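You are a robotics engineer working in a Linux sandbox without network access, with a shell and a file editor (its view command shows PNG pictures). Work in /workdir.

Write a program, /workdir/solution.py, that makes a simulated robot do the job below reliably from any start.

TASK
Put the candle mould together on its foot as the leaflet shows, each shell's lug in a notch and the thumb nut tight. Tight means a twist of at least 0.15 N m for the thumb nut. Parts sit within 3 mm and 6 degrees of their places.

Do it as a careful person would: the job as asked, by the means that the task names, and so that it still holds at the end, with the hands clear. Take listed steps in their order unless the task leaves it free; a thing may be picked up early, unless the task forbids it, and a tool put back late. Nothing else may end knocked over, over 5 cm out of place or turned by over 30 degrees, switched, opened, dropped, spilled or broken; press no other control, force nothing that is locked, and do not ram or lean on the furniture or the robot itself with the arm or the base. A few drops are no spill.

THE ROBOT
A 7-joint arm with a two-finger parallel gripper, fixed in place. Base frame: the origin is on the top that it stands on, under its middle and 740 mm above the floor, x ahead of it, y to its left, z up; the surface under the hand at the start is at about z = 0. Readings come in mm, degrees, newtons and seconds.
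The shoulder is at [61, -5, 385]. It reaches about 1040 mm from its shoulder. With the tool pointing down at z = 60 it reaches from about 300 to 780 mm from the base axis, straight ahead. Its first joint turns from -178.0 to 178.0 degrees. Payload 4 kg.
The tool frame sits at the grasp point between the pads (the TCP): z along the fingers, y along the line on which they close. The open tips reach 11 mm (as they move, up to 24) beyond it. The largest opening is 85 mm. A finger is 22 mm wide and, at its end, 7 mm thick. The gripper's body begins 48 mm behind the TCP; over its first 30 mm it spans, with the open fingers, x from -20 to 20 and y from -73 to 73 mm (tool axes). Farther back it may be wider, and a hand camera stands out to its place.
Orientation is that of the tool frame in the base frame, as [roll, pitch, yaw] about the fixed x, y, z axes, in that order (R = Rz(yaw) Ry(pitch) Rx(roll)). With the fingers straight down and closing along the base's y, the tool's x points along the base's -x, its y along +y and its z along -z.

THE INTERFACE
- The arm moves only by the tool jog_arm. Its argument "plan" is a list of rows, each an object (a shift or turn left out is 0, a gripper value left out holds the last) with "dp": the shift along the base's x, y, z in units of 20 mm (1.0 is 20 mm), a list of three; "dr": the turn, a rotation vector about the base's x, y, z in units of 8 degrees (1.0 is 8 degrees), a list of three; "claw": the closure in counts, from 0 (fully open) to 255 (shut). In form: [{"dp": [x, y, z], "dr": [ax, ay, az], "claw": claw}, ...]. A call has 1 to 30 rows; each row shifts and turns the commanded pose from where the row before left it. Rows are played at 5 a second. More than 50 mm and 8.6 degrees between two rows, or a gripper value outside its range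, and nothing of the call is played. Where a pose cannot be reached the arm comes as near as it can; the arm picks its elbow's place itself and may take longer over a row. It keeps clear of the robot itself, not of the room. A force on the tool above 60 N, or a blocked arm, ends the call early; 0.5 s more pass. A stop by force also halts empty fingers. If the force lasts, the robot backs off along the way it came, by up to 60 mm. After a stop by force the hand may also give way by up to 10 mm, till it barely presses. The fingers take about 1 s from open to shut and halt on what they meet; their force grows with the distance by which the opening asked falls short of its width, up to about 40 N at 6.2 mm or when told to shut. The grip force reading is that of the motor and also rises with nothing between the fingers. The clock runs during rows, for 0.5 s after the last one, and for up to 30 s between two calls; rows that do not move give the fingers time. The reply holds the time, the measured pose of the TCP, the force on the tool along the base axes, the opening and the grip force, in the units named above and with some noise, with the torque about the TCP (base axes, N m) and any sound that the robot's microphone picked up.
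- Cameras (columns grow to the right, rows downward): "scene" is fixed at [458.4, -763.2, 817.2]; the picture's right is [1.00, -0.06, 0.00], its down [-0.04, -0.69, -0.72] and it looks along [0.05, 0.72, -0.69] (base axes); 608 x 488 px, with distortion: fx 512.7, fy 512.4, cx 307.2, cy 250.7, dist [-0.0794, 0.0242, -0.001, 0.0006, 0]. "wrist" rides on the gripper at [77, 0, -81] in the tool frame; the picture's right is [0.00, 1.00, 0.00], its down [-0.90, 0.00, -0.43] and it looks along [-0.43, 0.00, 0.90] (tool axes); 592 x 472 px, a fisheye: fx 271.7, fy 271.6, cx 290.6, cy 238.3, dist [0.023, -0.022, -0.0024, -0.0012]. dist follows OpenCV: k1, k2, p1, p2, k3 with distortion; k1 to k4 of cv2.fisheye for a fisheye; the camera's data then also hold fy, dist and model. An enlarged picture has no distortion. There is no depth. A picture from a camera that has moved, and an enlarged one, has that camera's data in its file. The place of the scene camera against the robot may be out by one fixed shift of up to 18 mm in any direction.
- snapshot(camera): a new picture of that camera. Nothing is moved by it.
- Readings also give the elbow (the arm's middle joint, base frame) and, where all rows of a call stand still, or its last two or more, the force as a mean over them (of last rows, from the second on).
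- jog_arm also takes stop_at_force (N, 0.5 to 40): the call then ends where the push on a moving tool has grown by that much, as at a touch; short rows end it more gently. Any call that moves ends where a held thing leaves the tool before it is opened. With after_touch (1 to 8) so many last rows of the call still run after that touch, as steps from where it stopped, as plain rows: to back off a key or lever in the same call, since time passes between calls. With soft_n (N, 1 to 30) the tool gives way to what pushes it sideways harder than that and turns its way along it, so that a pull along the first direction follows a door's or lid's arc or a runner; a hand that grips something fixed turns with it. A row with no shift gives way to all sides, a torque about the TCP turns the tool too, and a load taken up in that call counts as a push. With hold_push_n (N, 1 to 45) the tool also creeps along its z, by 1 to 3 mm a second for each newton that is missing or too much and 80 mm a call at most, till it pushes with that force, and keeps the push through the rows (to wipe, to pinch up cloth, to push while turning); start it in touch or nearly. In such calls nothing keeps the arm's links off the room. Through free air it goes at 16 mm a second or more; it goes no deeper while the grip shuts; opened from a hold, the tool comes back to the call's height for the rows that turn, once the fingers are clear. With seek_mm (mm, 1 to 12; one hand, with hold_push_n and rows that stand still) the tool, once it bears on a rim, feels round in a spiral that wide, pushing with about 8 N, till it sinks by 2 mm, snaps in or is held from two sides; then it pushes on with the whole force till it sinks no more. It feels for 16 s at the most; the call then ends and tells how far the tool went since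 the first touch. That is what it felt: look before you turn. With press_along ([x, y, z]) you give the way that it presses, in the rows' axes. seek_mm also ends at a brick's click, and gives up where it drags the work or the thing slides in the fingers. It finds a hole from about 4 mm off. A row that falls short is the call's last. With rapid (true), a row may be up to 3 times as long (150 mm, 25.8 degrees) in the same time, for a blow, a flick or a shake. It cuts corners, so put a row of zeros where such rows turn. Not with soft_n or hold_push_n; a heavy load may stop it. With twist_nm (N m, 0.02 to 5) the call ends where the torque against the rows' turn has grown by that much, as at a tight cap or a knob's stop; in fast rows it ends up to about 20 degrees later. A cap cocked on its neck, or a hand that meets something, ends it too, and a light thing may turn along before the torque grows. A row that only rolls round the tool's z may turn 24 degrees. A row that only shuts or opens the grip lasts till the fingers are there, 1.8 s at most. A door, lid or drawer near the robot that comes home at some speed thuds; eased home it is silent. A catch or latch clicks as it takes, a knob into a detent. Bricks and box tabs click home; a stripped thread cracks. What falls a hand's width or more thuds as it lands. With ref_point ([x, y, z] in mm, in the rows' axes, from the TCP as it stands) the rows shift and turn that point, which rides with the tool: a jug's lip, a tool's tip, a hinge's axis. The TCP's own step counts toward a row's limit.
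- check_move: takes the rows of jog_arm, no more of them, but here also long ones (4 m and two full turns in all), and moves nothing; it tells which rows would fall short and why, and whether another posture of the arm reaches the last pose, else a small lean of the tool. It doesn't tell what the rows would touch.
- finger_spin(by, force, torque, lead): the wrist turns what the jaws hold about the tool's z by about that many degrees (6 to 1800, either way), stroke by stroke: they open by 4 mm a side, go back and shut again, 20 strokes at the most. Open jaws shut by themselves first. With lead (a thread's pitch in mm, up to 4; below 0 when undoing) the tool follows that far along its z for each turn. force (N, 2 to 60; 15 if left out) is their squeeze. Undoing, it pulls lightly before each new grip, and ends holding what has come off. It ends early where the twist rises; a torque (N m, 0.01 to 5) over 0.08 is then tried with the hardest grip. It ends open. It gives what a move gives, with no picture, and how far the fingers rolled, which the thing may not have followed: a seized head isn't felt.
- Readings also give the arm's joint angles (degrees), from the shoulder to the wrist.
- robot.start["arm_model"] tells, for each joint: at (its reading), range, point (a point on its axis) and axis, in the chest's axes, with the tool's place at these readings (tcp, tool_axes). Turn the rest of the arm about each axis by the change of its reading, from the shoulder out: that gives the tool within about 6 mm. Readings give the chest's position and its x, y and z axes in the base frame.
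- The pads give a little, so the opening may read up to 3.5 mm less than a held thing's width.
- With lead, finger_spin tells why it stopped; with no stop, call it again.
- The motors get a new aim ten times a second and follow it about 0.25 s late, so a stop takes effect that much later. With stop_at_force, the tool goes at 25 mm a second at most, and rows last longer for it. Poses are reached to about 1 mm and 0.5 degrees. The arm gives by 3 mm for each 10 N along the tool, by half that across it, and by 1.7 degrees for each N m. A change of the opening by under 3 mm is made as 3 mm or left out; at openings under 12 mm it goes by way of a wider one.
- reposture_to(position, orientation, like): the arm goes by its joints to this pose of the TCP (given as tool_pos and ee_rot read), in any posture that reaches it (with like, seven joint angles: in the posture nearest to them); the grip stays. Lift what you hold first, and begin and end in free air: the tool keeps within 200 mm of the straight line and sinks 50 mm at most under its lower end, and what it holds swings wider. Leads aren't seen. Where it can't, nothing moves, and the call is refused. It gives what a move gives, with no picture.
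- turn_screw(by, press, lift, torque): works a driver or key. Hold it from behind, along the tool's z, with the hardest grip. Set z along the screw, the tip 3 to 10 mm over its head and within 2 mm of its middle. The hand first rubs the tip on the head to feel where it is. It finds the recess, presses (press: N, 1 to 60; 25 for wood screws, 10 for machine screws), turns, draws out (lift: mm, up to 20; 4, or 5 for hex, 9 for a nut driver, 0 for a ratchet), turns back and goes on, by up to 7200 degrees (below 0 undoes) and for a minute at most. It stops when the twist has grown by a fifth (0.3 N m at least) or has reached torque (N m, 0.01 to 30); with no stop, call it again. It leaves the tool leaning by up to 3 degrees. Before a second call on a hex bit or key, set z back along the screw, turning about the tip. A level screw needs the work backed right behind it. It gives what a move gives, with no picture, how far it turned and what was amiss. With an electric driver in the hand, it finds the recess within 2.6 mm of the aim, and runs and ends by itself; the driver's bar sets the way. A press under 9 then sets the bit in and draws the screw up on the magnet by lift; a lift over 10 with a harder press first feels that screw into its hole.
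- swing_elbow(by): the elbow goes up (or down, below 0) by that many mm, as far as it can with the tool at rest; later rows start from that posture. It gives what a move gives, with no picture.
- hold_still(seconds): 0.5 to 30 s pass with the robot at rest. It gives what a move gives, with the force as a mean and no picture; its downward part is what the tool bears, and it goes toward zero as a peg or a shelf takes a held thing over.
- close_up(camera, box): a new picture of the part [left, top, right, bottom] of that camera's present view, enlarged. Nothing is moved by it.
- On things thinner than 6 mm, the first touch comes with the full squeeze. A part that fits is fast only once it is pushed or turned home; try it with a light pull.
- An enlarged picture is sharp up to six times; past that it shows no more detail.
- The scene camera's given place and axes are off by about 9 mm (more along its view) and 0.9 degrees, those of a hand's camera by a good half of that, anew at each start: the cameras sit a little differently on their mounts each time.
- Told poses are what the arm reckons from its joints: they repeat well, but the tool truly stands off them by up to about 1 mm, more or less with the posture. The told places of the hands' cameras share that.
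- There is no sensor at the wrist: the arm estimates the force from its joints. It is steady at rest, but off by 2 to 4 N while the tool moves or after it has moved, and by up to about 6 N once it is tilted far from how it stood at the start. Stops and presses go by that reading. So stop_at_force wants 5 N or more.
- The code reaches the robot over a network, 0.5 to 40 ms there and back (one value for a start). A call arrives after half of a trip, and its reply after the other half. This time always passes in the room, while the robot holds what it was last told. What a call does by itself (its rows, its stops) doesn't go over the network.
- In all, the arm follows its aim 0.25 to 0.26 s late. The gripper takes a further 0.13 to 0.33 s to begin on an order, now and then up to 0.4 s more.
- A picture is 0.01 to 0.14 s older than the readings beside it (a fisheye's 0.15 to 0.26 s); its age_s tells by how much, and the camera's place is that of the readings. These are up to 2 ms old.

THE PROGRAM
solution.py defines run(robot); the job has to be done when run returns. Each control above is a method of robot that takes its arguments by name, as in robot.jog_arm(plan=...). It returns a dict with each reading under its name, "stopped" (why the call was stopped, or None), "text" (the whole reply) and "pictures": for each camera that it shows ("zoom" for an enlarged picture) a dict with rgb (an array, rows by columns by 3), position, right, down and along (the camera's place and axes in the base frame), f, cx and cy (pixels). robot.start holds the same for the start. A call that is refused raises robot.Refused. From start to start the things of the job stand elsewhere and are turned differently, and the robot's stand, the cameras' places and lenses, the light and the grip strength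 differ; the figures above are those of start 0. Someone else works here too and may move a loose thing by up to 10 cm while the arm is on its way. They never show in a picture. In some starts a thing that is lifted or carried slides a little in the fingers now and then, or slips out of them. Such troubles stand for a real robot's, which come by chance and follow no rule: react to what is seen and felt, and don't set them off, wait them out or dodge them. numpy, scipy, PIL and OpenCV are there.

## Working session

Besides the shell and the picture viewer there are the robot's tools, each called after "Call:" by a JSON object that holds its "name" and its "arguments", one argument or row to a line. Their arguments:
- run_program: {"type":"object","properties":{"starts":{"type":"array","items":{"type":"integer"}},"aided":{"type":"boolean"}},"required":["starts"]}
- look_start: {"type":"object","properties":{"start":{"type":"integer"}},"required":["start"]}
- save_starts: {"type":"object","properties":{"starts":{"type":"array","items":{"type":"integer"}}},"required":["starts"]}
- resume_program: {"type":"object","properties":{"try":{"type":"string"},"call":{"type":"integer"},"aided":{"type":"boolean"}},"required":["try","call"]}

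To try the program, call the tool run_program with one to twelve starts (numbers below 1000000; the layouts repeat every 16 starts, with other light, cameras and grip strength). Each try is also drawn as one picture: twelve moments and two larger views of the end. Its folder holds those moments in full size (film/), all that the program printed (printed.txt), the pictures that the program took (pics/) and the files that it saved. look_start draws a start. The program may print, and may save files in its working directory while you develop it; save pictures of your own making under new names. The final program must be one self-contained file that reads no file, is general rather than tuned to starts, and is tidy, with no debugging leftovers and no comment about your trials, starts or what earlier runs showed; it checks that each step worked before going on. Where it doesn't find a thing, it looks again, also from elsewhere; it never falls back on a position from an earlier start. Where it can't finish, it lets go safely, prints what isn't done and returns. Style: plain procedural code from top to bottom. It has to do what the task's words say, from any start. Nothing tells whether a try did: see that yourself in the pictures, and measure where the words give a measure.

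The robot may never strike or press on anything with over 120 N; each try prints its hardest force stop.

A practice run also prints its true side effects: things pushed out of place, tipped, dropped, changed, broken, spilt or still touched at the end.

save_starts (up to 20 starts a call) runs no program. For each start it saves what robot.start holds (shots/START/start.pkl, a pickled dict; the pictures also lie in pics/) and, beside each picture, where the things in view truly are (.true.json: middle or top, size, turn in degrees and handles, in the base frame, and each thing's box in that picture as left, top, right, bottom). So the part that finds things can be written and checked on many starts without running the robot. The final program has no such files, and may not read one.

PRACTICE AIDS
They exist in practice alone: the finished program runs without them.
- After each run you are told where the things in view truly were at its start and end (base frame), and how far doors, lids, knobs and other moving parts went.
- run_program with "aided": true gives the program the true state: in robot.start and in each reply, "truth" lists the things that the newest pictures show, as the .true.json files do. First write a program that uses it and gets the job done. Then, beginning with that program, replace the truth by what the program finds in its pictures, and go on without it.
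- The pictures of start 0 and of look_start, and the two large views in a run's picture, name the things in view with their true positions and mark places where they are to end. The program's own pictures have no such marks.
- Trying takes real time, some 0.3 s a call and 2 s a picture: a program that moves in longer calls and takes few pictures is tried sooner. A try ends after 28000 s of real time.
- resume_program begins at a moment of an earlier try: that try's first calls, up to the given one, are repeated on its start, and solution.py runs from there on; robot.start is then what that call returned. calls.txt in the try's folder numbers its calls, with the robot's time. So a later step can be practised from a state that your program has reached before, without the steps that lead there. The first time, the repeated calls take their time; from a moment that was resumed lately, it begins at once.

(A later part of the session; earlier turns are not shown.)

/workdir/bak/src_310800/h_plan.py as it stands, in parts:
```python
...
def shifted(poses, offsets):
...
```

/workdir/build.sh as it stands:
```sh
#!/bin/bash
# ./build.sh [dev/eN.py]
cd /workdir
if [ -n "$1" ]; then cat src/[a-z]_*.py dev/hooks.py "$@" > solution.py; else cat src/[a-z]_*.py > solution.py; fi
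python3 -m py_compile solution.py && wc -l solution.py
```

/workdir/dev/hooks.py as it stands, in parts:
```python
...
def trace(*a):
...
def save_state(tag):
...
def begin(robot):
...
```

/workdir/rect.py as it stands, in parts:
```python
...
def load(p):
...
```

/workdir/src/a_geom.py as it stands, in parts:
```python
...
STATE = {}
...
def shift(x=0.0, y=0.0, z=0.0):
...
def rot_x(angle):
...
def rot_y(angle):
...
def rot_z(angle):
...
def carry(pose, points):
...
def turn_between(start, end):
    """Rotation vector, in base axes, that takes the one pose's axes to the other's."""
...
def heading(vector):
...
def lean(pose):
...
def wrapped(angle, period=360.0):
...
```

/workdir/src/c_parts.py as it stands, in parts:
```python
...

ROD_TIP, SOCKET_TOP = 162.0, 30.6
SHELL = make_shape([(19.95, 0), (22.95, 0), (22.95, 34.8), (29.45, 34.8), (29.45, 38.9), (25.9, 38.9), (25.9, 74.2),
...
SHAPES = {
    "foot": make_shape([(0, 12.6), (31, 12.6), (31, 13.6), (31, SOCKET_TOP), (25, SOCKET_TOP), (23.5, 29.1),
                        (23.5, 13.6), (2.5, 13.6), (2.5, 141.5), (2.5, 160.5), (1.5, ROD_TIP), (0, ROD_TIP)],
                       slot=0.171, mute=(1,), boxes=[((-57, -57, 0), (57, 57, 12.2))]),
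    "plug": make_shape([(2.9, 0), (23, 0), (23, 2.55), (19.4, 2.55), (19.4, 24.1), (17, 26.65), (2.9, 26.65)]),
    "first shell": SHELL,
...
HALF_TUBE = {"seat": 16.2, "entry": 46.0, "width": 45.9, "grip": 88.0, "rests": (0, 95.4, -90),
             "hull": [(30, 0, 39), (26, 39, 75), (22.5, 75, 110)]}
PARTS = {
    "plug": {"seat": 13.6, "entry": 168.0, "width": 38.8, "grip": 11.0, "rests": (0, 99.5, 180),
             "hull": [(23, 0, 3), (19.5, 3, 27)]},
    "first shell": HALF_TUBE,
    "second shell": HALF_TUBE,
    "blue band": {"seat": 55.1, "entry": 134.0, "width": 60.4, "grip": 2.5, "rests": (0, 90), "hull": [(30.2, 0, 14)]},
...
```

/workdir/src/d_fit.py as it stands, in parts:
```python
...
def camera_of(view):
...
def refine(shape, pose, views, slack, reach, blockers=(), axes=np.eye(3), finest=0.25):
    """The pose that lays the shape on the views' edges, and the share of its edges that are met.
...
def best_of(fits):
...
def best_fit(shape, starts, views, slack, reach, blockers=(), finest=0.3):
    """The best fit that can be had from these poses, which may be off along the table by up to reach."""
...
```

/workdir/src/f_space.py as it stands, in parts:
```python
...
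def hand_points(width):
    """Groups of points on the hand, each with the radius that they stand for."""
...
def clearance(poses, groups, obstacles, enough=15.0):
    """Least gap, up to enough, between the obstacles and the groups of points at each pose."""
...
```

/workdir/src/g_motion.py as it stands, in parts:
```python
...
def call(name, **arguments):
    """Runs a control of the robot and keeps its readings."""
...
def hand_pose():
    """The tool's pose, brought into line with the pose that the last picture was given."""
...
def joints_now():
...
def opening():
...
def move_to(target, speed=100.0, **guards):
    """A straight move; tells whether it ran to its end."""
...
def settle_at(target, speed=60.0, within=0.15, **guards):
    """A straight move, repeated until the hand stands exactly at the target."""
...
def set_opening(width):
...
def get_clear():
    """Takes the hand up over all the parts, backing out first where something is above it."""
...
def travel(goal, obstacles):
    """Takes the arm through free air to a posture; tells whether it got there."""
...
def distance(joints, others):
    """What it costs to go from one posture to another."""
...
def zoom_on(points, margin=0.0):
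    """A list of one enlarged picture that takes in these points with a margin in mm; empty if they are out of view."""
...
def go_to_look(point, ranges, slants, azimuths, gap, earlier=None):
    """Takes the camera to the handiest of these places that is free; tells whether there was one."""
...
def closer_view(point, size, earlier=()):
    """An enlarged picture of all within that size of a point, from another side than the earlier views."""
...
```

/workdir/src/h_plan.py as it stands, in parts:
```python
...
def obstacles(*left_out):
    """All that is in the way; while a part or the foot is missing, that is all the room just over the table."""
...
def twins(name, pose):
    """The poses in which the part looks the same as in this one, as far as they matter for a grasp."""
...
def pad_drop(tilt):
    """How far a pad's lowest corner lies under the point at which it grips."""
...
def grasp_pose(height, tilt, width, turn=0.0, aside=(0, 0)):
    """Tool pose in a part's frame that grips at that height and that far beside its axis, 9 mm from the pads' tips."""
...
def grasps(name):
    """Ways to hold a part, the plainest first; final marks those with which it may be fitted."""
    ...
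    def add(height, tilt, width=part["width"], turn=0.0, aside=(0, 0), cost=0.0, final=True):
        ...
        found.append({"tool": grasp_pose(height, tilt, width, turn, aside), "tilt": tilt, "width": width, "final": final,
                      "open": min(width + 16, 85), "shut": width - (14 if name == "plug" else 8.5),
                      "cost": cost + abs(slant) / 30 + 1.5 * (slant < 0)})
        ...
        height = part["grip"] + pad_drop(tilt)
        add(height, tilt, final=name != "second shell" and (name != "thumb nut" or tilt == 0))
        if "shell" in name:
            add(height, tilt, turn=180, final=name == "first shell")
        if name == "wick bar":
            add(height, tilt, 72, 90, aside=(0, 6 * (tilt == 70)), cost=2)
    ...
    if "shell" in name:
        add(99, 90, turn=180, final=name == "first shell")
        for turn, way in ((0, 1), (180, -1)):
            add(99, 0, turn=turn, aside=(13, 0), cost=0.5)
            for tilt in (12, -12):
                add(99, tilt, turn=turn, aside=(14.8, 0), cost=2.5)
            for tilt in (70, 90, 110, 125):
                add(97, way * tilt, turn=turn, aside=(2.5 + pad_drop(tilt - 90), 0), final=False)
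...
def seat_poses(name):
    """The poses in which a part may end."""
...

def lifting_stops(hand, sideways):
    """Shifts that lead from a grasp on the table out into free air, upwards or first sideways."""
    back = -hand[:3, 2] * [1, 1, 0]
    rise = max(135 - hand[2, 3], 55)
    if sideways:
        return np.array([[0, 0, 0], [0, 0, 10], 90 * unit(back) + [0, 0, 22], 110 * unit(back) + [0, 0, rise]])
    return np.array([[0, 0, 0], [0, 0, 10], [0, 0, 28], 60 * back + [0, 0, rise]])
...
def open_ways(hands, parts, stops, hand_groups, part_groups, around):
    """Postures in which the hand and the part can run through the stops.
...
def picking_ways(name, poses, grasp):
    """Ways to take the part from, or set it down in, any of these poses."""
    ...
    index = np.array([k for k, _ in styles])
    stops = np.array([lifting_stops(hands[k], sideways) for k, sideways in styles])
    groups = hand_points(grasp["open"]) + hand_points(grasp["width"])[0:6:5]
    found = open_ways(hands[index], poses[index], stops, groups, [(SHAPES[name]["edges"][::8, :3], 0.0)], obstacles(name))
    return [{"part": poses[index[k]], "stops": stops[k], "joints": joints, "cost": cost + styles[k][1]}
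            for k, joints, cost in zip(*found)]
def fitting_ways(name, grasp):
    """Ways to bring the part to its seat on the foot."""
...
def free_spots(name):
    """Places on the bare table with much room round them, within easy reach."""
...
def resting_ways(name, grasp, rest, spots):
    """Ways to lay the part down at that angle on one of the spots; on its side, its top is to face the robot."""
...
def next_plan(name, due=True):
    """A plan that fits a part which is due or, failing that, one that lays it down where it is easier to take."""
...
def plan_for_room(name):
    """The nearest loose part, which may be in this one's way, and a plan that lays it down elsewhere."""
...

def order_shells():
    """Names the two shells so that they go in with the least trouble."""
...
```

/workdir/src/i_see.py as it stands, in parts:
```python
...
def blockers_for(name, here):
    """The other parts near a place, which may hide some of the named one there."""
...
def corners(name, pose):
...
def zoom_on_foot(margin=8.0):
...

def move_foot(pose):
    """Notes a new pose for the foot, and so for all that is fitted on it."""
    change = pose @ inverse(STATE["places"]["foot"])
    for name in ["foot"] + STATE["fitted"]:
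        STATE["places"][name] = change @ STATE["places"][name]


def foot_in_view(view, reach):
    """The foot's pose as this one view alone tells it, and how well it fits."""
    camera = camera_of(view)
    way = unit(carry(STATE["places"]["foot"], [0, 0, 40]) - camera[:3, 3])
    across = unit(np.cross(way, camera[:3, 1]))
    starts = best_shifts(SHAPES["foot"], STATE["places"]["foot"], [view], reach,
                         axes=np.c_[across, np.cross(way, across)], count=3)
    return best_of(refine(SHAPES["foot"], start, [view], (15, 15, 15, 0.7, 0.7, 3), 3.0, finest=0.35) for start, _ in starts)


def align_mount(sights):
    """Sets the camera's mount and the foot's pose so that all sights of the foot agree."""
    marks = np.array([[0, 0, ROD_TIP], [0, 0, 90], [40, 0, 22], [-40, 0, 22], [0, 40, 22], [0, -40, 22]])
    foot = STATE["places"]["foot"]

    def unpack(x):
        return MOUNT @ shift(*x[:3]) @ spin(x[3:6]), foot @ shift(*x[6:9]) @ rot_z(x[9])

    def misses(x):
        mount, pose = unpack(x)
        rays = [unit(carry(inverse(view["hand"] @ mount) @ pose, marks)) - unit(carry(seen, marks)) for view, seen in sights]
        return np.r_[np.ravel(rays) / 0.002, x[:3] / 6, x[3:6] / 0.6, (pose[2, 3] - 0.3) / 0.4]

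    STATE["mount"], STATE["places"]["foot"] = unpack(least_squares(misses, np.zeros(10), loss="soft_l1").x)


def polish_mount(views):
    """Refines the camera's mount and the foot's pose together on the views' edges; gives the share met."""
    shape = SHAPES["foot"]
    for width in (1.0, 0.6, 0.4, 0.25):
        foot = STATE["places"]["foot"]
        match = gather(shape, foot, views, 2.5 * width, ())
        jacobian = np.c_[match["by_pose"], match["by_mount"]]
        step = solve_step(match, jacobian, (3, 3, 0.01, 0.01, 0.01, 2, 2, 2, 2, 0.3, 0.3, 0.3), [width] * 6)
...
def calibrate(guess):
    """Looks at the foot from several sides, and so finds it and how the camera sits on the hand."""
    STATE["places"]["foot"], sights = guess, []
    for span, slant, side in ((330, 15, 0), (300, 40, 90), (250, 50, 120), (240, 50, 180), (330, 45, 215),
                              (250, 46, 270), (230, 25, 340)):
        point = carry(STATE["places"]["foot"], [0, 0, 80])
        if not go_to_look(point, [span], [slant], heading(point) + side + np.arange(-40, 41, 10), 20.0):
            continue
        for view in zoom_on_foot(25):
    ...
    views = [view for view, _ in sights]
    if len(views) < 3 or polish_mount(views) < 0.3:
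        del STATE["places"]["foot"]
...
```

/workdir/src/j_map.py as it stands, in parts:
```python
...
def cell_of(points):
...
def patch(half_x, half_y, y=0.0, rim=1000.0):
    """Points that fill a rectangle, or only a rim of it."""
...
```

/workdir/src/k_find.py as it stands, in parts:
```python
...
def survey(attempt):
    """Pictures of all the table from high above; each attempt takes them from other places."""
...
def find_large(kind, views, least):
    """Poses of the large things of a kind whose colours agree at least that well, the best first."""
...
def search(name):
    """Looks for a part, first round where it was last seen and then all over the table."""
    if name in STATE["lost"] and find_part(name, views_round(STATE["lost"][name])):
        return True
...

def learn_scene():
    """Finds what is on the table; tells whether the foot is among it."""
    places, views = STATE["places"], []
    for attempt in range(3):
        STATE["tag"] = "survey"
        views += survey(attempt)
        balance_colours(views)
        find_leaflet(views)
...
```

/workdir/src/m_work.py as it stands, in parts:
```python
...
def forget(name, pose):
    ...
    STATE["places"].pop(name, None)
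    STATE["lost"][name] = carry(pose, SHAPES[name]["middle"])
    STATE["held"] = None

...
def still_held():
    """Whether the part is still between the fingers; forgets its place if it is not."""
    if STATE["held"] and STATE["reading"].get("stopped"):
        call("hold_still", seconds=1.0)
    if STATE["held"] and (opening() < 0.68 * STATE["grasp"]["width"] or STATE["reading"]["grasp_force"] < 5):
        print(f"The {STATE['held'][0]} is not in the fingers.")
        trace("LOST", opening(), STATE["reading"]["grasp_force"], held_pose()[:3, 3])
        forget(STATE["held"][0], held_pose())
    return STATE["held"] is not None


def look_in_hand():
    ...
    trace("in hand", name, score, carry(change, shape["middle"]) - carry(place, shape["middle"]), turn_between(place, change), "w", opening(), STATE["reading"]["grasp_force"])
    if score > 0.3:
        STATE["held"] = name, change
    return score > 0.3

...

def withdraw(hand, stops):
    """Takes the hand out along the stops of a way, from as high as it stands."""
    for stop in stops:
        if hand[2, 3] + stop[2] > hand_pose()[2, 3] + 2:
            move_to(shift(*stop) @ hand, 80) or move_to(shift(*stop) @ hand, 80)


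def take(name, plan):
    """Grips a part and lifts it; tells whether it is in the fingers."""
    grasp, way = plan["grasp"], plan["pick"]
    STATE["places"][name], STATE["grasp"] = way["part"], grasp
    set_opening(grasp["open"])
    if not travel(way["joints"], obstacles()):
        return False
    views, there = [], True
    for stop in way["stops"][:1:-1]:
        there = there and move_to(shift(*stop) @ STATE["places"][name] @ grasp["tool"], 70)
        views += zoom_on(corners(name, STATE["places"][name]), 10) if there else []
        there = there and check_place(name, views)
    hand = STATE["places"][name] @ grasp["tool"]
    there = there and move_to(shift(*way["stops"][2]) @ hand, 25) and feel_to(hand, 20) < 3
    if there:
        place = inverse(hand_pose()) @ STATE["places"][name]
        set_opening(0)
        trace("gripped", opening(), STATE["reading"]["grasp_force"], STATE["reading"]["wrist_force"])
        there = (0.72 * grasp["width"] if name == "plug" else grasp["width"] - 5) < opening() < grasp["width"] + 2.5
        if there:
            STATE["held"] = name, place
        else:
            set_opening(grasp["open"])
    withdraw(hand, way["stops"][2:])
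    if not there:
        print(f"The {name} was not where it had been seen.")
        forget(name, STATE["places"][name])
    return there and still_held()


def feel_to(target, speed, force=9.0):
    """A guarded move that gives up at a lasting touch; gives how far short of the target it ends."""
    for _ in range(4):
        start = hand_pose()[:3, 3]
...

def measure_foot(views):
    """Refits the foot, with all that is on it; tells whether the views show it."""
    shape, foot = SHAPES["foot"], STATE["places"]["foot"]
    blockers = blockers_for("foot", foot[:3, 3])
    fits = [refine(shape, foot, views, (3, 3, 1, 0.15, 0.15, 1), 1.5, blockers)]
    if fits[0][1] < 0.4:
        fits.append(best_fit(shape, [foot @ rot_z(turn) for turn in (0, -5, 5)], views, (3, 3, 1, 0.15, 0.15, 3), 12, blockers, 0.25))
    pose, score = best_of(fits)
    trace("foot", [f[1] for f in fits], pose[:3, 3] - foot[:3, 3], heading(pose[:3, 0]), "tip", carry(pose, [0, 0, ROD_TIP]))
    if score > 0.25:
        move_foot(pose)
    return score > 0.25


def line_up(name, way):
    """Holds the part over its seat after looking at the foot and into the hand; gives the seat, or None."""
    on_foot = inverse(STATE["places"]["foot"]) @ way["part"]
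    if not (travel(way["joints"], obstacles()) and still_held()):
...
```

```bash
cd /workdir && python3 - <<'EOF'
def sub(path, old, new, count=1):
    s=open(path).read()
    assert old in s, (path, old)
    open(path,'w').write(s.replace(old,new,count))
sub('src/h_plan.py','''        add(height, tilt, final=name != "second shell" and (name != "thumb nut" or tilt == 0))
        if "shell" in name:
            add(height, tilt, turn=180, final=name == "first shell")
''','''        add(height, tilt, final=name != "thumb nut" or tilt == 0)
        if "shell" in name:
            add(height, tilt, turn=180)
''')
sub('src/h_plan.py','''        add(99, 90, turn=180, final=name == "first shell")
''','''        add(99, 90, turn=180)
''')
sub('src/h_plan.py','''            add(99, 0, turn=turn, aside=(13, 0), cost=0.5)
            for tilt in (12, -12):
                add(99, tilt, turn=turn, aside=(14.8, 0), cost=2.5)
''','''            add(part["grip"] + 9, 0, turn=turn, aside=(7, 0), cost=0.3)
''')
sub('src/m_work.py','''        set_opening(0)
''','''        set_opening(grasp["shut"])
''')
EOF
cat > dev/resume.py <<'EOF'

def load_state(robot,path):
    begin(robot); STATE.update(_pk.load(open('/workdir/runs/'+path,'rb')))
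    STATE['lens']=_pk.load(open('/workdir/shots/%d/start.pkl'%(int(path.split('/')[0].split('start')[1])%16),'rb'))['pictures']['wrist']
    STATE['lens']=call('snapshot',camera='wrist')['pictures']['wrist']
EOF
cat > dev/e9.py <<'EOF'

def run(robot):
    load_state(robot,'013_start10/state_first_shell.pkl')
    name='second shell'; plan=next_plan(name); trace(plan['grasp']['tilt'],plan['grasp']['tool'][:3,3],plan['rest'])
    if not take(name,plan): return
    look_in_hand(); way=nearest_ways(fitting_ways(name,as_held()))[0]; seat=line_up(name,way)
    for out,h,v in ((4,29.8,25),(1.5,26.8,20),(0.5,23.5,20)):
        t=hand_for(seat@shift(out,0,h)); feel_to(t,v)
    settle_at(t,20)
    call('hold_still',seconds=0.6); f0=np.array(STATE['reading']['wrist_force'])
    for k in range(30):
        call('jog_arm',plan=[{'dp':[0,0,-0.075]}]+[{'dp':[0,0,0]}]*2); f=np.array(STATE['reading']['wrist_force'])-f0
        h=(inverse(seat)@held_pose())[:3,3]; trace('held push',h,f,opening(),STATE['reading']['grasp_force'])
        if f[2]>30 or h[2]<0.2: break
    look_in_hand()
    set_opening(STATE['grasp']['open']); STATE['held']=None; move_to(shift(z=130)@hand_pose(),60)
    STATE['places'][name]=seat; STATE['fitted'].append(name); seat_error(name,seat)
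EOF
./build.sh dev/resume.py dev/e9.py
```

```text
1935 solution.py
```

Call:
{"name": "resume_program", "arguments": {
  "try": "013_start10",
  "call": 206
}}

```text
start 10: the program crashed; ended at 371 s after 0 calls; force stops 0; side effects: none; picture: runs/015_start10/film.png
truly, at the start (base frame, mm): mould foot middle [324.0, -77.0, 81.0], turned -167.0 degrees; seal plug middle [580.0, 132.0, 19.0], turned -69.0 degrees; mould shell middle [554.0, -17.0, 55.0], turned -40.0 degrees; mould shell middle [502.0, 28.0, 55.0], turned -20.0 degrees; wide blue band middle [21.0, -388.0, 7.0], turned 143.0 degrees; narrow yellow band middle [187.0, -272.0, 12.0], turned -135.0 degrees; pouring collar middle [105.0, -449.0, 11.0], turned 20.0 degrees; wick bar middle [-25.0, -337.0, 5.0], turned 46.0 degrees; thumb nut middle [512.0, 182.0, 13.0], turned -2.0 degrees; candle mould leaflet middle [442.0, -304.0, 133.0], turned -126.0 degrees; mould parts tray middle [117.0, -272.0, 5.0], turned -135.0 degrees
truly, at the end (base frame, mm): mould foot middle [324.0, -78.0, 81.0], turned -167.0 degrees; seal plug middle [324.0, -78.0, 28.0], turned -131.0 degrees; mould shell middle [554.0, -17.0, 55.0], turned -40.0 degrees; mould shell middle [339.0, -75.0, 72.0], turned 13.0 degrees; wide blue band middle [21.0, -388.0, 7.0], turned 143.0 degrees; narrow yellow band middle [187.0, -272.0, 12.0], turned -135.0 degrees; pouring collar middle [105.0, -449.0, 11.0], turned 20.0 degrees; wick bar middle [-25.0, -337.0, 5.0], turned 46.0 degrees; thumb nut middle [512.0, 182.0, 13.0], turned -2.0 degrees; shell tray middle [556.0, 149.0, 7.0], turned -136.0 degrees; candle mould leaflet middle [442.0, -304.0, 133.0], turned -126.0 degrees; mould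 parts tray middle [117.0, -272.0, 5.0], turned -135.0 degrees; pink daisy t-shirt middle [713.0, 295.0, 32.0], its own corners (two of the hem, then the upper outer ends) [[661.0, 236.0, 1.0], [705.0, 293.0, 1.0], [818.0, 260.0, 1.0], [620.0, 311.0, 1.0]], the middle of its top edge [788.0, 339.0, 5.0], 21% lying open
Traceback (most recent call last):
  File "solution.py", line 1921, in run
    load_state(robot,'013_start10/state_first_shell.pkl')
    ~~~~~~~~~~^^^^^^^^^^^^^^^^^^^^^^^^^^^^^^^^^^^^^^^^^^^
  File "solution.py", line 1916, in load_state
    begin(robot); STATE.update(_pk.load(open('/workdir/runs/'+path,'rb')))
    ~~~~~^^^^^^^
  File "solution.py", line 1902, in begin
    if 'arm_model' in robot.start: STATE['lens']=robot.start['pictures']['wrist']; read_arm(robot.start)
                                                 ~~~~~~~~~~~~~~~~~~~~~~~^^^^^^^^^
KeyError: 'wrist'
```

```bash
cd /workdir && sed -i "s/    if 'arm_model' in robot.start: STATE\['lens'\]=/    if 'wrist' in robot.start.get('pictures',{}) and 'arm_model' in robot.start: STATE['lens']=/" dev/hooks.py && cat > dev/resume.py <<'EOF'

def load_state(robot,path):
    begin(robot); STATE.update(_pk.load(open('/workdir/runs/'+path,'rb')))
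    STATE['lens']=call('snapshot',camera='wrist')['pictures']['wrist']
EOF
./build.sh dev/resume.py dev/e9.py
```

```text
1934 solution.py
```

Call:
{"name": "resume_program", "arguments": {
  "try": "013_start10",
  "call": 206
}}

```text
start 10: the program ran to its end; ended at 447 s after 55 calls; force stops 0; side effects: none; picture: runs/016_start10/film.png
truly, at the start (base frame, mm): mould foot middle [324.0, -77.0, 81.0], turned -167.0 degrees; seal plug middle [580.0, 132.0, 19.0], turned -69.0 degrees; mould shell middle [554.0, -17.0, 55.0], turned -40.0 degrees; mould shell middle [502.0, 28.0, 55.0], turned -20.0 degrees; wide blue band middle [21.0, -388.0, 7.0], turned 143.0 degrees; narrow yellow band middle [187.0, -272.0, 12.0], turned -135.0 degrees; pouring collar middle [105.0, -449.0, 11.0], turned 20.0 degrees; wick bar middle [-25.0, -337.0, 5.0], turned 46.0 degrees; thumb nut middle [512.0, 182.0, 13.0], turned -2.0 degrees; candle mould leaflet middle [442.0, -304.0, 133.0], turned -126.0 degrees; mould parts tray middle [117.0, -272.0, 5.0], turned -135.0 degrees
truly, at the end (base frame, mm): mould foot middle [324.0, -78.0, 81.0], turned -167.0 degrees; mould shell middle [310.0, -81.0, 72.0], turned -167.0 degrees; mould shell middle [339.0, -75.0, 72.0], turned 13.0 degrees; wide blue band middle [21.0, -388.0, 7.0], turned 143.0 degrees; narrow yellow band middle [187.0, -272.0, 12.0], turned -135.0 degrees; pouring collar middle [105.0, -449.0, 11.0], turned 20.0 degrees; wick bar middle [-25.0, -337.0, 5.0], turned 46.0 degrees; thumb nut middle [512.0, 182.0, 13.0], turned -2.0 degrees; candle mould leaflet middle [442.0, -304.0, 133.0], turned -126.0 degrees; mould parts tray middle [117.0, -272.0, 5.0],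 turned -135.0 degrees
```

```bash
cd /workdir && cut -c1-170 runs/016_start10/trace.txt
```

```text
[371 c207 cpu3] -25 [-5.55, 0.0, 112.71] None
[380 c212 cpu3] part second shell [0.84] 0.84 [-0.34, 0.0, 0.13] [541.2, -7.23, 0.2] -40.27
[382 c214 cpu3] part second shell [0.78] 0.86 [-0.01, 0.18, 0.13] [541.19, -7.05, 0.33] -40.13
[386 c216 cpu3]   feel [-0.2, -0.07, -0.27] [2.0, -0.8, 1.5] None
[387 c217 cpu3] gripped 46.0 24.3 [1.8, -0.6, 1.7]
[390 c220 cpu3] in hand second shell 0.82 [0.02, -0.06, 0.43] [-0.22, 0.12, -0.18] w 46.0 22.8
[400 c226 cpu4] foot [0.51] [-0.22, 0.05, 0.08] 13.14 tip [324.16, -77.55, 163.36]
[401 c228 cpu4] in hand second shell 0.75 [0.05, -0.01, -0.08] [0.03, 0.01, 0.08] w 46.0 23.0
[407 c229 cpu4]   feel [-0.23, 0.81, -0.98] [0.4, -1.6, -1.0] None
[408 c230 cpu4]   feel [0.35, 0.24, -0.17] [0.3, -2.6, -0.9] None
[410 c231 cpu4]   feel [-0.21, -0.89, 0.23] [1.7, -2.5, -2.2] None
[416 c237 cpu4] held push [0.3, 0.1, 22.04] [0.7, -0.1, 0.4] 46.0 23.1
[417 c238 cpu4] held push [0.54, 0.25, 20.84] [0.7, 0.7, -0.1] 46.0 23.5
[418 c239 cpu4] held push [0.29, 0.1, 19.04] [0.4, 1.4, 0.0] 46.0 23.5
[420 c240 cpu4] held push [0.31, 0.2, 17.64] [0.2, 0.6, 0.1] 46.0 23.7
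[421 c241 cpu4] held push [0.38, 0.08, 16.44] [0.6, 0.1, 0.1] 46.0 22.8
[422 c242 cpu4] held push [0.47, 0.1, 15.05] [0.6, 1.2, 2.0] 46.0 23.4
[423 c243 cpu4] held push [0.45, 0.0, 14.85] [0.4, 1.1, 3.4] 46.0 23.0
[424 c244 cpu4] held push [0.23, -0.05, 14.55] [0.2, 1.3, 8.4] 46.0 23.6
[425 c245 cpu4] held push [0.33, -0.03, 14.36] [-0.1, 1.3, 11.6] 46.0 23.6
[426 c246 cpu4] held push [0.23, -0.0, 14.26] [-0.2, 1.5, 14.3] 46.0 23.5
[427 c247 cpu4] held push [0.3, 0.29, 13.86] [-0.3, 1.4, 16.6] 46.0 23.6
[428 c248 cpu4] held push [0.2, 0.14, 13.56] [0.4, 2.3, 21.8] 46.0 24.0
[429 c249 cpu4] held push [0.2, 0.32, 13.36] [-0.1, 2.4, 23.1] 46.0 24.2
[431 c250 cpu4] held push [-0.24, 0.26, 5.45] [1.0, 1.5, 5.9] 46.0 24.6
[432 c251 cpu4] held push [-0.08, 0.08, 3.14] [0.8, 2.1, 5.6] 46.0 24.7
[433 c252 cpu4] held push [-0.18, 0.15, 1.95] [0.8, 1.4, 5.4] 46.0 24.5
[434 c253 cpu4] held push [0.3, 0.08, 1.16] [0.7, 1.4, 7.9] 46.0 24.9
[435 c254 cpu4] held push [0.23, 0.15, 1.05] [1.1, 2.1, 10.4] 46.0 24.3
[436 c255 cpu4] held push [-0.14, 0.57, -0.44] [-0.1, 1.8, 12.3] 46.0 24.7
[436 c256 cpu4]   wide 0.31 [0.23, 0.22, 0.31, 0.19, 0.15]
[436 c256 cpu4] in hand second shell 0.31 [1.86, -0.47, -2.19] [0.58, -0.14, 1.6] w 46.0 24.7
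[447 c261 cpu5] CHECK second shell [0.6, 0.6, 0.61, 0.19] [0.49, 0.69, -0.16] lean 0.13 yaw 0.33
```

```bash
cd /workdir && python3 - <<'EOF'
def sub(path, old, new, count=1):
    s=open(path).read()
    assert old in s, (path, old)
    open(path,'w').write(s.replace(old,new,count))

sub('src/c_parts.py','    "second shell": HALF_TUBE,','    "second shell": dict(HALF_TUBE, grip=95.0),')
sub('src/h_plan.py','(14 if name == "plug" else 8.5)','(16 if name == "plug" else 10)')

sub('src/h_plan.py','''def lifting_stops(hand, sideways):
    """Shifts that lead from a grasp on the table out into free air, upwards or first sideways."""
    back = -hand[:3, 2] * [1, 1, 0]
    rise = max(135 - hand[2, 3], 55)
    if sideways:
''','''def from_rod(pose):
    """How far a pose lies beside the foot's rod."""
    return float(np.linalg.norm(pose[:2, 3] - STATE["places"]["foot"][:2, 3]))


def lifting_stops(part, hand, sideways):
    """Shifts that lead from a grasp out into free air: off the rod, upwards, or first sideways."""
    back = -hand[:3, 2] * [1, 1, 0]
    rise = max(135 - hand[2, 3], 55)
    if from_rod(part) < 20:
        return np.array([[0, 0, 0], [0, 0, 10], [0, 0, 28], [0, 0, max(ROD_TIP + 20 - part[2, 3], 55)]])
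    if sideways:
''')
sub('src/h_plan.py','''    stops = np.array([lifting_stops(hands[k], sideways) for k, sideways in styles])
    groups = hand_points(grasp["open"]) + hand_points(grasp["width"])[0:6:5]
    found = open_ways(hands[index], poses[index], stops, groups, [(SHAPES[name]["edges"][::8, :3], 0.0)], obstacles(name))
''','''    stops = np.array([lifting_stops(poses[k], hands[k], sideways) for k, sideways in styles])
    groups = hand_points(grasp["open"]) + hand_points(grasp["width"])[0:6:5]
    part_groups = [] if from_rod(poses[0]) < 20 else [(SHAPES[name]["edges"][::8, :3], 0.0)]
    found = open_ways(hands[index], poses[index], stops, groups, part_groups, obstacles(name))
''')
sub('src/h_plan.py','''def order_shells():''','''def move_foot(pose):
    """Notes a new pose for the foot, and so for all that is fitted on it."""
    change = pose @ inverse(STATE["places"]["foot"])
    for name in ["foot"] + STATE["fitted"]:
        STATE["places"][name] = change @ STATE["places"][name]


def foot_is_handy(name):
    """Whether the part that is due can be fitted, and the nut turned, with the foot where it stands."""
    hands = seat_poses("thumb nut") @ grasps("thumb nut")[0]["tool"]
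    return (clearance(hands, hand_points(45), obstacles("foot", *PARTS)).min() > 0
            and all(any(fitting_ways(part, grasp) for grasp in grasps(part) if grasp["final"])
                    for part in (name, "thumb nut")))


def handy_shifts(name):
    """Short free ways along the table that take the foot to where it is handy, the best first."""
    foot = STATE["places"]["foot"]
    around = [body for body in obstacles("foot", *STATE["fitted"]) if body["name"] != "table"]
    plate = patch(58, 58, rim=1)[::3] + [0, 0, 6]
    ways = [span * rot_z(bearing)[:3, 0] for span in (45, 75, 105, 140) for bearing in range(0, 360, 30)]
    for way in sorted(ways, key=lambda way: abs(np.linalg.norm(foot[:3, 3] + way) - 400) + 0.7 * np.linalg.norm(way)):
        path = shifted(np.tile(foot, (8, 1, 1)), np.linspace(way / 8, way, 8))
        columns, rows = np.round(cell_of(carry(path[-1], 1.3 * plate))).astype(int).T
        if STATE["top"][rows, columns].all() and clearance(path, [(plate, 0.0)], around).min() >= 0:
            move_foot(path[-1])
            handy = foot_is_handy(name)
            move_foot(foot)
            if handy:
                yield way


def plan_for_foot(name):
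    """A hand pose that grips the rod, a posture over it and a way to a handy place; None if there is none."""
    around = obstacles("foot", *STATE["fitted"])
    for way in handy_shifts(name):
        for tilt in (0, 15, 30, 45):
            tool = grasp_pose(150.5 + pad_drop(tilt), tilt, 7)
            hands = np.array([STATE["places"]["foot"] @ rot_z(turn) @ tool for turn in range(0, 360, 30)])
            stops = np.tile([way + [0, 0, 60], way, [0, 0, 0], [0, 0, 60]], (len(hands), 1, 1))
            index, joints, cost = open_ways(hands, hands, stops, hand_points(30), [], around)
            if len(index):
                best = np.argmin(cost + distance(joints, joints_now()))
                return hands[index[best]], joints[best], way
    return None


def order_shells():''')
sub('src/i_see.py','''def move_foot(pose):
    """Notes a new pose for the foot, and so for all that is fitted on it."""
    change = pose @ inverse(STATE["places"]["foot"])
    for name in ["foot"] + STATE["fitted"]:
        STATE["places"][name] = change @ STATE["places"][name]


''','''def measure_foot(views):
    """Refits the foot, with all that is on it, if the views show it near its noted pose; gives how well they do."""
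    shape, foot = SHAPES["foot"], STATE["places"]["foot"]
    blockers, slack = blockers_for("foot", foot[:3, 3]), (3, 3, 1, 0.15, 0.15, 1)
    fits = [refine(shape, foot, views, slack, 1.5, blockers)]
    if fits[0][1] < 0.4:
        starts = [foot @ rot_z(turn) for turn in (0, -5, 5)]
        fits.append(best_fit(shape, starts, views, slack[:5] + (3,), 14, blockers, 0.25))
    pose, score = best_of(fits)
    trace("foot", [f[1] for f in fits], pose[:3, 3] - foot[:3, 3], heading(pose[:3, 0]), "tip", carry(pose, [0, 0, ROD_TIP]))
    if score < 0.28:
        return 0.0
    move_foot(pose)
    return score


''')
sub('src/i_see.py','''    STATE["places"]["foot"], sights = guess, []
''','''    STATE["places"]["foot"], sights, misses = guess, [], 0
''')
sub('src/i_see.py','''        if not go_to_look(point, [span], [slant], heading(point) + side + np.arange(-40, 41, 10), 20.0):
''','''        if misses > 1 or not go_to_look(point, [span], [slant], heading(point) + side + np.arange(-40, 41, 10), 20.0):
''')
sub('src/i_see.py','''            if score > 0.3:
                sights.append((view, inverse(camera_of(view)) @ pose))
''','''            misses = 0 if score > 0.3 else misses + 1
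            if not misses:
                sights.append((view, inverse(camera_of(view)) @ pose))
''')
sub('src/i_see.py','''    if len(views) < 3 or polish_mount(views) < 0.3:''','''    if misses > 1 or len(views) < 3 or polish_mount(views) < 0.3:''')

sub('src/k_find.py','''find_part(name, views_round(STATE["lost"][name])):''','''find_part(name, views_round(carry(STATE["lost"][name], SHAPES[name]["middle"]))):''')
sub('src/k_find.py','''def learn_scene():
    """Finds what is on the table; tells whether the foot is among it."""
    places, views = STATE["places"], []
    for attempt in range(3):
        STATE["tag"] = "survey"
        views += survey(attempt)
''','''def find_foot_again():
    """Looks for the foot once it has been moved; tells whether it was found."""
    places = STATE["places"]
    old = places["foot"]
    get_clear()
    for attempt in range(4):
        mould = {name: places.pop(name) for name in ["foot"] + STATE["fitted"]}
        spots, views = find_large("foot", survey(attempt) if attempt else views_round(old[:3, 3]), 0.3)[:1], []
        for spot in spots * 2:
            views += closer_view(spot[:3, 3] + [0, 0, 70], 100, views)
        places.update(mould)
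        for spot in spots:
            turn = wrapped(heading(spot[:3, 0]) - heading(old[:3, 0]), 90)
            fits = []
            for angle in (turn, turn - np.copysign(90, turn)):
                move_foot(shift(*spot[:2, 3], old[2, 3]) @ rot_z(heading(old[:3, 0]) + angle))
                score = measure_foot(views)
                fits.append((places["foot"], score * (1 - abs(angle) / 1200)))
            pose, score = best_of(fits)
            move_foot(pose if score else old)
            if score:
                return True
    return False


def learn_scene():
    """Finds what is on the table; tells whether the foot is among it."""
    places, views = STATE["places"], []
    for attempt in (0, 0, 1, 2):
        STATE["tag"] = "survey"
        views = survey(attempt) + (views if attempt else [])
''')

s=open('src/m_work.py').read()
a=s.index('def withdraw(hand, stops):'); head=s[:a]
head=head.replace('''    STATE["lost"][name] = carry(pose, SHAPES[name]["middle"])
''','''    STATE["lost"][name] = pose
''')
head=head.replace('''    """Whether the part is still between the fingers; forgets its place if it is not."""''','''    """Whether the part is still between the fingers; if it has gone, the hand opens and gets clear."""''')
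head=head.replace('''(opening() < 0.68 * STATE["grasp"]["width"] or''','''(opening() < STATE["grasp"]["shut"] + 2.5 or''')
head=head.replace('''        print(f"The {STATE['held'][0]} is not in the fingers.")''','''        print(f"The {STATE['held'][0]} has left the fingers.")''')
head=head.replace('''        forget(STATE["held"][0], held_pose())
''','''        forget(STATE["held"][0], held_pose())
        set_opening(STATE["grasp"]["open"])
        get_clear()
''')
body='''def withdraw(hand, stops):
    """Takes the hand out along the stops of a way, from as high as it stands."""
    for stop in stops:
        for _ in range(2):
            if hand[2, 3] + stop[2] < hand_pose()[2, 3] + 2 or move_to(shift(*stop) @ hand, 80):
                break
            still_held()


def feel_to(target, speed, force=9.0):
    """A guarded move that gives up at a lasting touch; gives how far short of the target it ends."""
    for _ in range(4):
        start = hand_pose()[:3, 3]
        if move_to(target, speed, stop_at_force=force) or np.linalg.norm(hand_pose()[:3, 3] - start) < 2.0:
            break
        if STATE["held"] and not still_held():
            break
    trace("  feel", hand_pose()[:3, 3] - target[:3, 3], STATE["reading"]["wrist_force"], STATE["reading"].get("stopped"))
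    return float(np.linalg.norm(hand_pose()[:3, 3] - target[:3, 3]))


def push_down(target, most):
    """Pushes down to a pose in short steps, with that force at the most; gives how far short of it the hand ends."""
    rest = call("hold_still", seconds=0.6)["wrist_force"][2]
    start, asked = hand_pose()[:3, 3], np.zeros(3)
    for _ in range(45):
        short, force = hand_pose()[2, 3] - target[2, 3], STATE["reading"]["wrist_force"][2] - rest
        trace("    push", short, force, opening())
        if short < 0.3 or force > most:
            break
        step = shift(z=short - min(1.5, short + 0.3)) @ target
        asked += step[:3, 3] - hand_pose()[:3, 3]
        if not move_to(step):
            return short
    move_to(shift(*hand_pose()[:3, 3] - start - asked) @ hand_pose(), 20)
    return short


def grip(name, plan):
    """Closes the fingers on a part after a last look at it; tells whether it is between them."""
    grasp, way = plan["grasp"], plan["pick"]
    STATE["places"][name], STATE["grasp"] = way["part"], grasp
    set_opening(grasp["open"])
    if not travel(way["joints"], obstacles()):
        return False
    views, there = [], True
    for stop in way["stops"][:1:-1]:
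        there = there and move_to(shift(*stop) @ STATE["places"][name] @ grasp["tool"], 70)
        views += zoom_on(corners(name, STATE["places"][name]), 10) if there else []
        there = there and check_place(name, views)
    hand = STATE["places"][name] @ grasp["tool"]
    if there and move_to(shift(*way["stops"][2]) @ hand, 25) and feel_to(hand, 20) < 3:
        place = inverse(hand_pose()) @ STATE["places"][name]
        set_opening(grasp["shut"])
        trace("gripped", opening(), STATE["reading"]["grasp_force"], STATE["reading"]["wrist_force"])
        if grasp["shut"] + 5 < opening() < grasp["width"] + 2.5:
            STATE["held"] = name, place
            return True
        set_opening(grasp["open"])
    print(f"The {name} is not where it was seen.")
    withdraw(hand, way["stops"][2:])
    get_clear()
    forget(name, STATE["places"][name])
    return False


def release(pose):
    """Opens the fingers on the held part and notes that it lies in that pose."""
    set_opening(STATE["grasp"]["open"])
    STATE["places"][STATE["held"][0]], STATE["held"] = pose, None


def as_held():
    """The grasp as the part now sits in the fingers."""
    return dict(STATE["grasp"], tool=inverse(STATE["held"][1]))


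def nearest_ways(ways):
    return sorted(ways, key=lambda way: way["cost"] + distance(way["joints"], joints_now()))[:3]


def set_down(way):
    """Carries the held part along a way to the table and lets it go there."""
    name = STATE["held"][0]
    if travel(way["joints"], obstacles()):
        look_in_hand()
        hand = hand_for(way["part"]) if still_held() else None
        if hand is not None and move_to(shift(*way["stops"][2]) @ hand, 70):
            feel_to(hand, 15, 6.0)
            if still_held():
                release(way["part"])
                withdraw(hand, way["stops"][2:])
                forget(name, way["part"])


def lay_down(planned=None):
    """Lays the held part on a free spot of the table, upright if the grasp allows it."""
    if planned and still_held():
        set_down(planned)
    if still_held():
        name = STATE["held"][0]
        spots = free_spots(name)
        choices = (resting_ways(name, as_held(), rest, spots) for rest in PARTS[name]["rests"])
        for way in nearest_ways(next(filter(None, choices), [])):
            if still_held():
                set_down(way)


def make_foot_handy(name):
    """Lifts the foot by its rod to a place near by, if the work cannot be done where it stands."""
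    plan = None if foot_is_handy(name) else plan_for_foot(name)
    if plan is None:
        return
    hand, joints, way = plan
    trace("SLIDE FOOT", way, joints)
    on_foot = inverse(STATE["places"]["foot"]) @ hand
    set_opening(30)
    if travel(joints, obstacles()) and (measure_foot(zoom_on_foot()) or not find_foot_again()):
        hand = STATE["places"]["foot"] @ on_foot
        if feel_to(hand, 25) < 3:
            set_opening(0)
            trace("rod", opening())
            if 2 < opening() < 8:
                move_to(shift(z=6) @ hand, 10)
                feel_to(shift(*way[:2], 6) @ hand, 25)
                moved = shift(*hand_pose()[:2, 3] - hand[:2, 3])
                feel_to(moved @ hand, 10)
                move_foot(moved @ STATE["places"]["foot"])
            set_opening(30)
        get_clear()
        if not measure_foot(zoom_on_foot()):
            find_foot_again()


# ---------------------------------------------------------------- fitting

def line_up(name, way):
    """Holds the part over its seat after looking at the foot and into the hand; gives the seat, or None."""
    on_foot = inverse(STATE["places"]["foot"]) @ way["part"]
    if not (travel(way["joints"], obstacles()) and still_held()):
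        return None
    views = zoom_on_foot()
    move_to(shift(*way["stops"][-2] - way["stops"][-1]) @ hand_pose(), 100)
    if not still_held():
        return None
    if not measure_foot(views + zoom_on_foot()):
        print("The foot is not where it was seen.")
        find_foot_again()
        return None
    seat = STATE["places"]["foot"] @ on_foot
    move_to(hand_for(shift(*way["stops"][2]) @ seat), 80)
    return seat if look_in_hand() else None


def path_down(name):
    """Legs from over the rod down to a part's seat: shift along its x, height over the seat, and speed."""
    entry = PARTS[name]["entry"] - PARTS[name]["seat"]
    if "shell" in name:
        return [(4, entry, 25), (1.5, entry - 3, 20), (0.3, 17, 20), (0.1, 0, 10)]
    end = {"plug": 18.0, "thumb nut": 6.0}.get(name, 0.0)
    middle = [(0, entry - 15, 10), (0, end + 16, 25)] if entry - end > 35 else []
    return [(0, entry, 25), (0, entry - 3, 20)] + middle + [(0, end, 4 if name == "thumb nut" else 10)]


def lower(name, seat, error):
    """Lowers the held part to its seat, off by a small error; tells whether it got there.

    The second shell is let go early, in the socket's mouth, where the pads come down on the first one.
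    """
    legs = path_down(name)
    for k, (out, height, speed) in enumerate(legs):
        target = hand_for(seat @ shift(out + error[0], error[1], height))
        short = feel_to(target, speed, 6.0 if name == "thumb nut" else 9.0)
        if not still_held() or short > (4.0 if k + 1 < len(legs) else 13.5 if name == "second shell" else 2.5):
            return False
        if k == 0 and height + PARTS[name]["seat"] < ROD_TIP and not look_in_hand():
            return False
        if k == 1:
            settle_at(target, 20)
    return True


def press_plug(seat, tilt):
    """Pushes the held plug into the socket, and then home with the finger tips on either side of the rod."""
    push_down(hand_for(seat @ shift(z=7.5)), 38.0)
    release(seat)
    home = seat @ grasp_pose(SHAPES["plug"]["high"][2] + pad_drop(tilt), tilt, 18)
    move_to(shift(z=20) @ home, 40)
    set_opening(16)
    for _ in range(3):
        feel_to(shift(z=2) @ home, 10)
        short = push_down(shift(z=-3) @ home, 48.0) - 3
        trace("pressed", short)
        move_to(shift(z=20) @ home, 40)
        if short < 2.0:
            break
    set_opening(40)


def fit(name, plan):
    """Brings the held part to its seat and lets it go there; it stays in the fingers if it does not go in."""
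    for error in (0, 0), (0, 0), (0, 0), (0.7, 0), (-0.7, 0), (0, 0.7), (0, -0.7):
        if not look_in_hand():
            return
        slide = inverse(plan["grasp"]["tool"]) @ as_held()["tool"]
        ways = nearest_ways(fitting_ways(name, as_held()))
        if not ways and np.linalg.norm(slide[:3, 3]) < 3 and lean(slide) < 5 and from_rod(plan["drop"]["part"]) < 5:
            ways = [plan["drop"]]
        if not ways:
            return
        seat = line_up(name, ways[0])
        if seat is None:
            continue
        hand = hand_for(seat)
        if lower(name, seat, error):
            if name == "plug":
                press_plug(seat, plan["grasp"]["tilt"])
            else:
                release(seat)
            withdraw(hand, ways[0]["stops"][1:3] * [0, 0, 1])
            return
        withdraw(hand, ways[0]["stops"][1:3])


def nearest_seat(name, pose):
    """The part's seat that takes the least turning from that pose."""
    if "shell" in name or name == "wick bar":
        return min(seat_poses(name), key=lambda seat: np.linalg.norm(turn_between(seat, pose)))
    return shift(*seat_poses(name)[0, :3, 3]) @ rot_z(heading(pose[:3, 0]))


def nearly_home(name):
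    error = inverse(nearest_seat(name, STATE["places"][name])) @ STATE["places"][name]
    return np.hypot(*error[:2, 3]) < 6 and error[2, 3] < 13 and lean(error) < 15


def ease_home(name, plan):
    """Guides a part that has been gripped nearly in its seat the rest of the way."""
    seat = nearest_seat(name, held_pose())
    if name == "plug":
        press_plug(seat, plan["grasp"]["tilt"])
    else:
        feel_to(hand_for(seat @ shift(z=path_down(name)[-1][1])), 8, 12.0)
        if still_held():
            release(seat)
    get_clear()


def look_at_seat(name, seat):
    """Looks from the side at a part that is meant to be in its seat; gives its pose, or None if it is not near."""
    shape, views = SHAPES[name], []
    point = carry(seat, shape["middle"])
    sides = heading(seat[:3, 0]) + np.arange(-60, 61, 20) if "shell" in name else np.arange(0, 360, 20)
    blockers = [(SHAPES[other], STATE["places"][other]) for other in ["foot"] + STATE["fitted"] if other != name]
    for _ in range(2):
        if (go_to_look(point, (210, 260), (30, 40) if name == "plug" else (50, 62), sides, 15.0, views)
                or go_to_look(point, (280, 340), (25, 35, 45), sides, 12.0, views)):
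            views += zoom_on(np.vstack([corners(name, seat), corners(name, shift(z=15) @ seat)]), 14)
        pose, score = best_of(refine(shape, shift(z=rise) @ seat, views, (1, 1, 3, 2, 2, 3), 2.0, blockers, finest=0.3)
                              for rise in (0, 3, 6, 10, 15))
        trace("CHECK", name, score, (inverse(seat) @ pose)[:3, 3], "lean", lean(pose), "yaw", heading((inverse(seat) @ pose)[:3, 0]))
        if score > 0.45 and sits_right(name, seat, pose):
            return pose
    if score < 0.5:
        starts = [shift(z=rise) @ seat @ turn for rise in range(0, int(ROD_TIP - PARTS[name]["seat"]), 7)
                  for turn in (np.eye(4), rot_x(15), rot_x(-15), rot_y(15), rot_y(-15))]
        starts += [seat @ rot_z(turn) for turn in range(-84, 90, 8) if name == "wick bar"]
        pose, score = best_of([(pose, score), best_fit(shape, starts, views, (3, 3, 4, 8, 8, 8), 6, blockers)])
        trace("CHECK wide", name, score, (inverse(seat) @ pose)[:3, 3], "lean", lean(pose))
    return pose if score > 0.42 else None


def sits_right(name, seat, pose):
    error = inverse(seat) @ pose
    turned = abs(heading(error[:3, 0])) if "shell" in name or name == "wick bar" else 0
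    return np.hypot(*error[:2, 3]) < 3.5 and abs(error[2, 3]) < 2.8 and lean(error) < 4 and turned < 4


def check_seat(name, last):
    """Tells whether a part that has left the fingers over the foot sits right; notes where it is."""
    seat = nearest_seat(name, last) @ shift(z=NUT_TRAVEL * (name == "thumb nut"))
    pose = look_at_seat(name, seat)
    if pose is None:
        forget(name, last)
    elif sits_right(name, seat, pose):
        STATE["places"][name] = seat
        STATE["fitted"].append(name)
    else:
        STATE["places"][name] = pose
    return name in STATE["fitted"]


def assemble(name):
    """Takes a part to its seat, by way of the table where one grasp does not do; tells whether it sits there."""
    for _ in range(12):
        if still_held() or not find_missing(name):
            return False
        make_foot_handy(name)
        if name == "first shell" and "second shell" in STATE["places"] and not nearly_home(name):
            order_shells()
        STATE["tag"] = name
        moved, plan = name, next_plan(name)
        if plan is None:
            moved, plan = plan_for_room(name)
        if plan is None:
            forget(name, STATE["places"][name])
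            continue
        trace("plan", moved, plan["rest"], plan["cost"], plan["grasp"]["tilt"], plan["grasp"]["width"], plan["pick"]["joints"], plan["drop"]["joints"])
        if not grip(moved, plan):
            continue
        if moved == name and nearly_home(name):
            ease_home(name, plan)
        else:
            withdraw(hand_pose(), plan["pick"]["stops"][2:])
            if plan["rest"] is None:
                fit(name, plan)
            lay_down(None if plan["rest"] is None else plan["drop"])
        last = STATE["places"].get(name, STATE["lost"].get(name))
        STATE["tag"] = "check " + name
        if not still_held() and moved == name and from_rod(last) < 50 and check_seat(name, last):
            return True
    return False


# ---------------------------------------------------------------- tightening the nut

def over_nut():
    """Brings the open fingers round the nut, with the wrist free to turn; tells whether that worked."""
    grasp = grasps("thumb nut")[0]
    set_opening(grasp["open"])
    ways = picking_ways("thumb nut", twins("thumb nut", shift(z=2) @ STATE["places"]["thumb nut"]), grasp)
    ways.sort(key=lambda way: way["cost"] + abs(way["joints"][6]) / 60 + distance(way["joints"], joints_now()) / 2)
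    for way in ways[:3]:
        if travel(way["joints"], obstacles()):
            hand = way["part"] @ grasp["tool"]
            move_to(shift(z=25) @ hand, 60)
            nut = shift(z=-2) @ way["part"]
            pose, score = refine(SHAPES["thumb nut"], nut, zoom_on(corners("thumb nut", nut), 10),
                                 (2, 2, 0.1, 0.1, 0.1, 0.1), 1.5, blockers_for("thumb nut", hand[:3, 3]))
            trace("nut from above", score, pose[:3, 3] - nut[:3, 3], joints_now())
            return score > 0.3 and feel_to(hand, 15) < 1.5
    return False
'''
open('src/m_work.py','w').write(head+body)
sub('src/c_parts.py','ROD_TIP, SOCKET_TOP = 162.0, 30.6','ROD_TIP, SOCKET_TOP, NUT_TRAVEL = 162.0, 30.6, 5.5')
EOF
cat > dev/e10.py <<'EOF'

def tr_truth(r,*words):
    for t in r.get('truth',[]) or []:
        if any(w in t['name'] for w in words): trace('   truth',t['name'],t['centre'],t['yaw'])
def run(robot):
    load_state(robot,'013_start10/state_thumb_nut.pkl')
    STATE['places']['thumb nut']=STATE['places']['thumb nut']@shift(z=NUT_TRAVEL)
    trace(over_nut())
    def spin_once(**k):
        r=call('finger_spin',force=15,lead=0.8,**k); trace([l for l in r['text'].split('\n') if l.split(':')[0] in('tool_pos','ee_rot','mean force','wrist_torque','joint angles','fingers rolled','strokes','stopped','sound')])
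        tr_truth(call('snapshot',camera='scene'),'nut','bar','foot','collar'); return r
    for k in range(8):
        r=spin_once(by=1800,torque=0.2)
        if r['stopped']: break
    save_state('spun')
    for t in (0.2,0.3,0.3,0.45): spin_once(by=200,torque=t)
    get_clear()
EOF
./build.sh dev/resume.py dev/e10.py
```

```text
2121 solution.py
```

Call:
{"name": "resume_program", "arguments": {
  "try": "013_start10",
  "call": 422,
  "aided": true
}}

```text
start 10: the program ran to its end; ended at 949 s after 23 calls; force stops 0; side effects: none; picture: runs/017_start10/film.png
truly, at the start (base frame, mm): mould foot middle [324.0, -77.0, 81.0], turned -167.0 degrees; seal plug middle [580.0, 132.0, 19.0], turned -69.0 degrees; mould shell middle [554.0, -17.0, 55.0], turned -40.0 degrees; mould shell middle [502.0, 28.0, 55.0], turned -20.0 degrees; wide blue band middle [21.0, -388.0, 7.0], turned 143.0 degrees; narrow yellow band middle [187.0, -272.0, 12.0], turned -135.0 degrees; pouring collar middle [105.0, -449.0, 11.0], turned 20.0 degrees; wick bar middle [-25.0, -337.0, 5.0], turned 46.0 degrees; thumb nut middle [512.0, 182.0, 13.0], turned -2.0 degrees; candle mould leaflet middle [442.0, -304.0, 133.0], turned -126.0 degrees; mould parts tray middle [117.0, -272.0, 5.0], turned -135.0 degrees
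truly, at the end (base frame, mm): mould foot middle [324.0, -78.0, 81.0], turned -167.0 degrees; seal plug middle [324.0, -78.0, 28.0], turned -131.0 degrees; mould shell middle [310.0, -81.0, 72.0], turned -168.0 degrees; mould shell middle [339.0, -75.0, 72.0], turned 12.0 degrees; wide blue band middle [324.0, -77.0, 63.0], turned -159.0 degrees; narrow yellow band middle [325.0, -78.0, 99.0], turned -122.0 degrees; pouring collar middle [325.0, -78.0, 131.0], turned 48.0 degrees; wick bar middle [325.0, -77.0, 146.0], turned -167.0 degrees; thumb nut middle [324.0, -78.0, 158.0], turned 122.0 degrees; candle mould leaflet middle [442.0, -304.0, 133.0], turned -126.0 degrees; mould parts tray middle [117.0, -272.0, 5.0], turned -135.0 degrees; shell tray middle [556.0, 149.0, 7.0], turned -136.0 degrees
```

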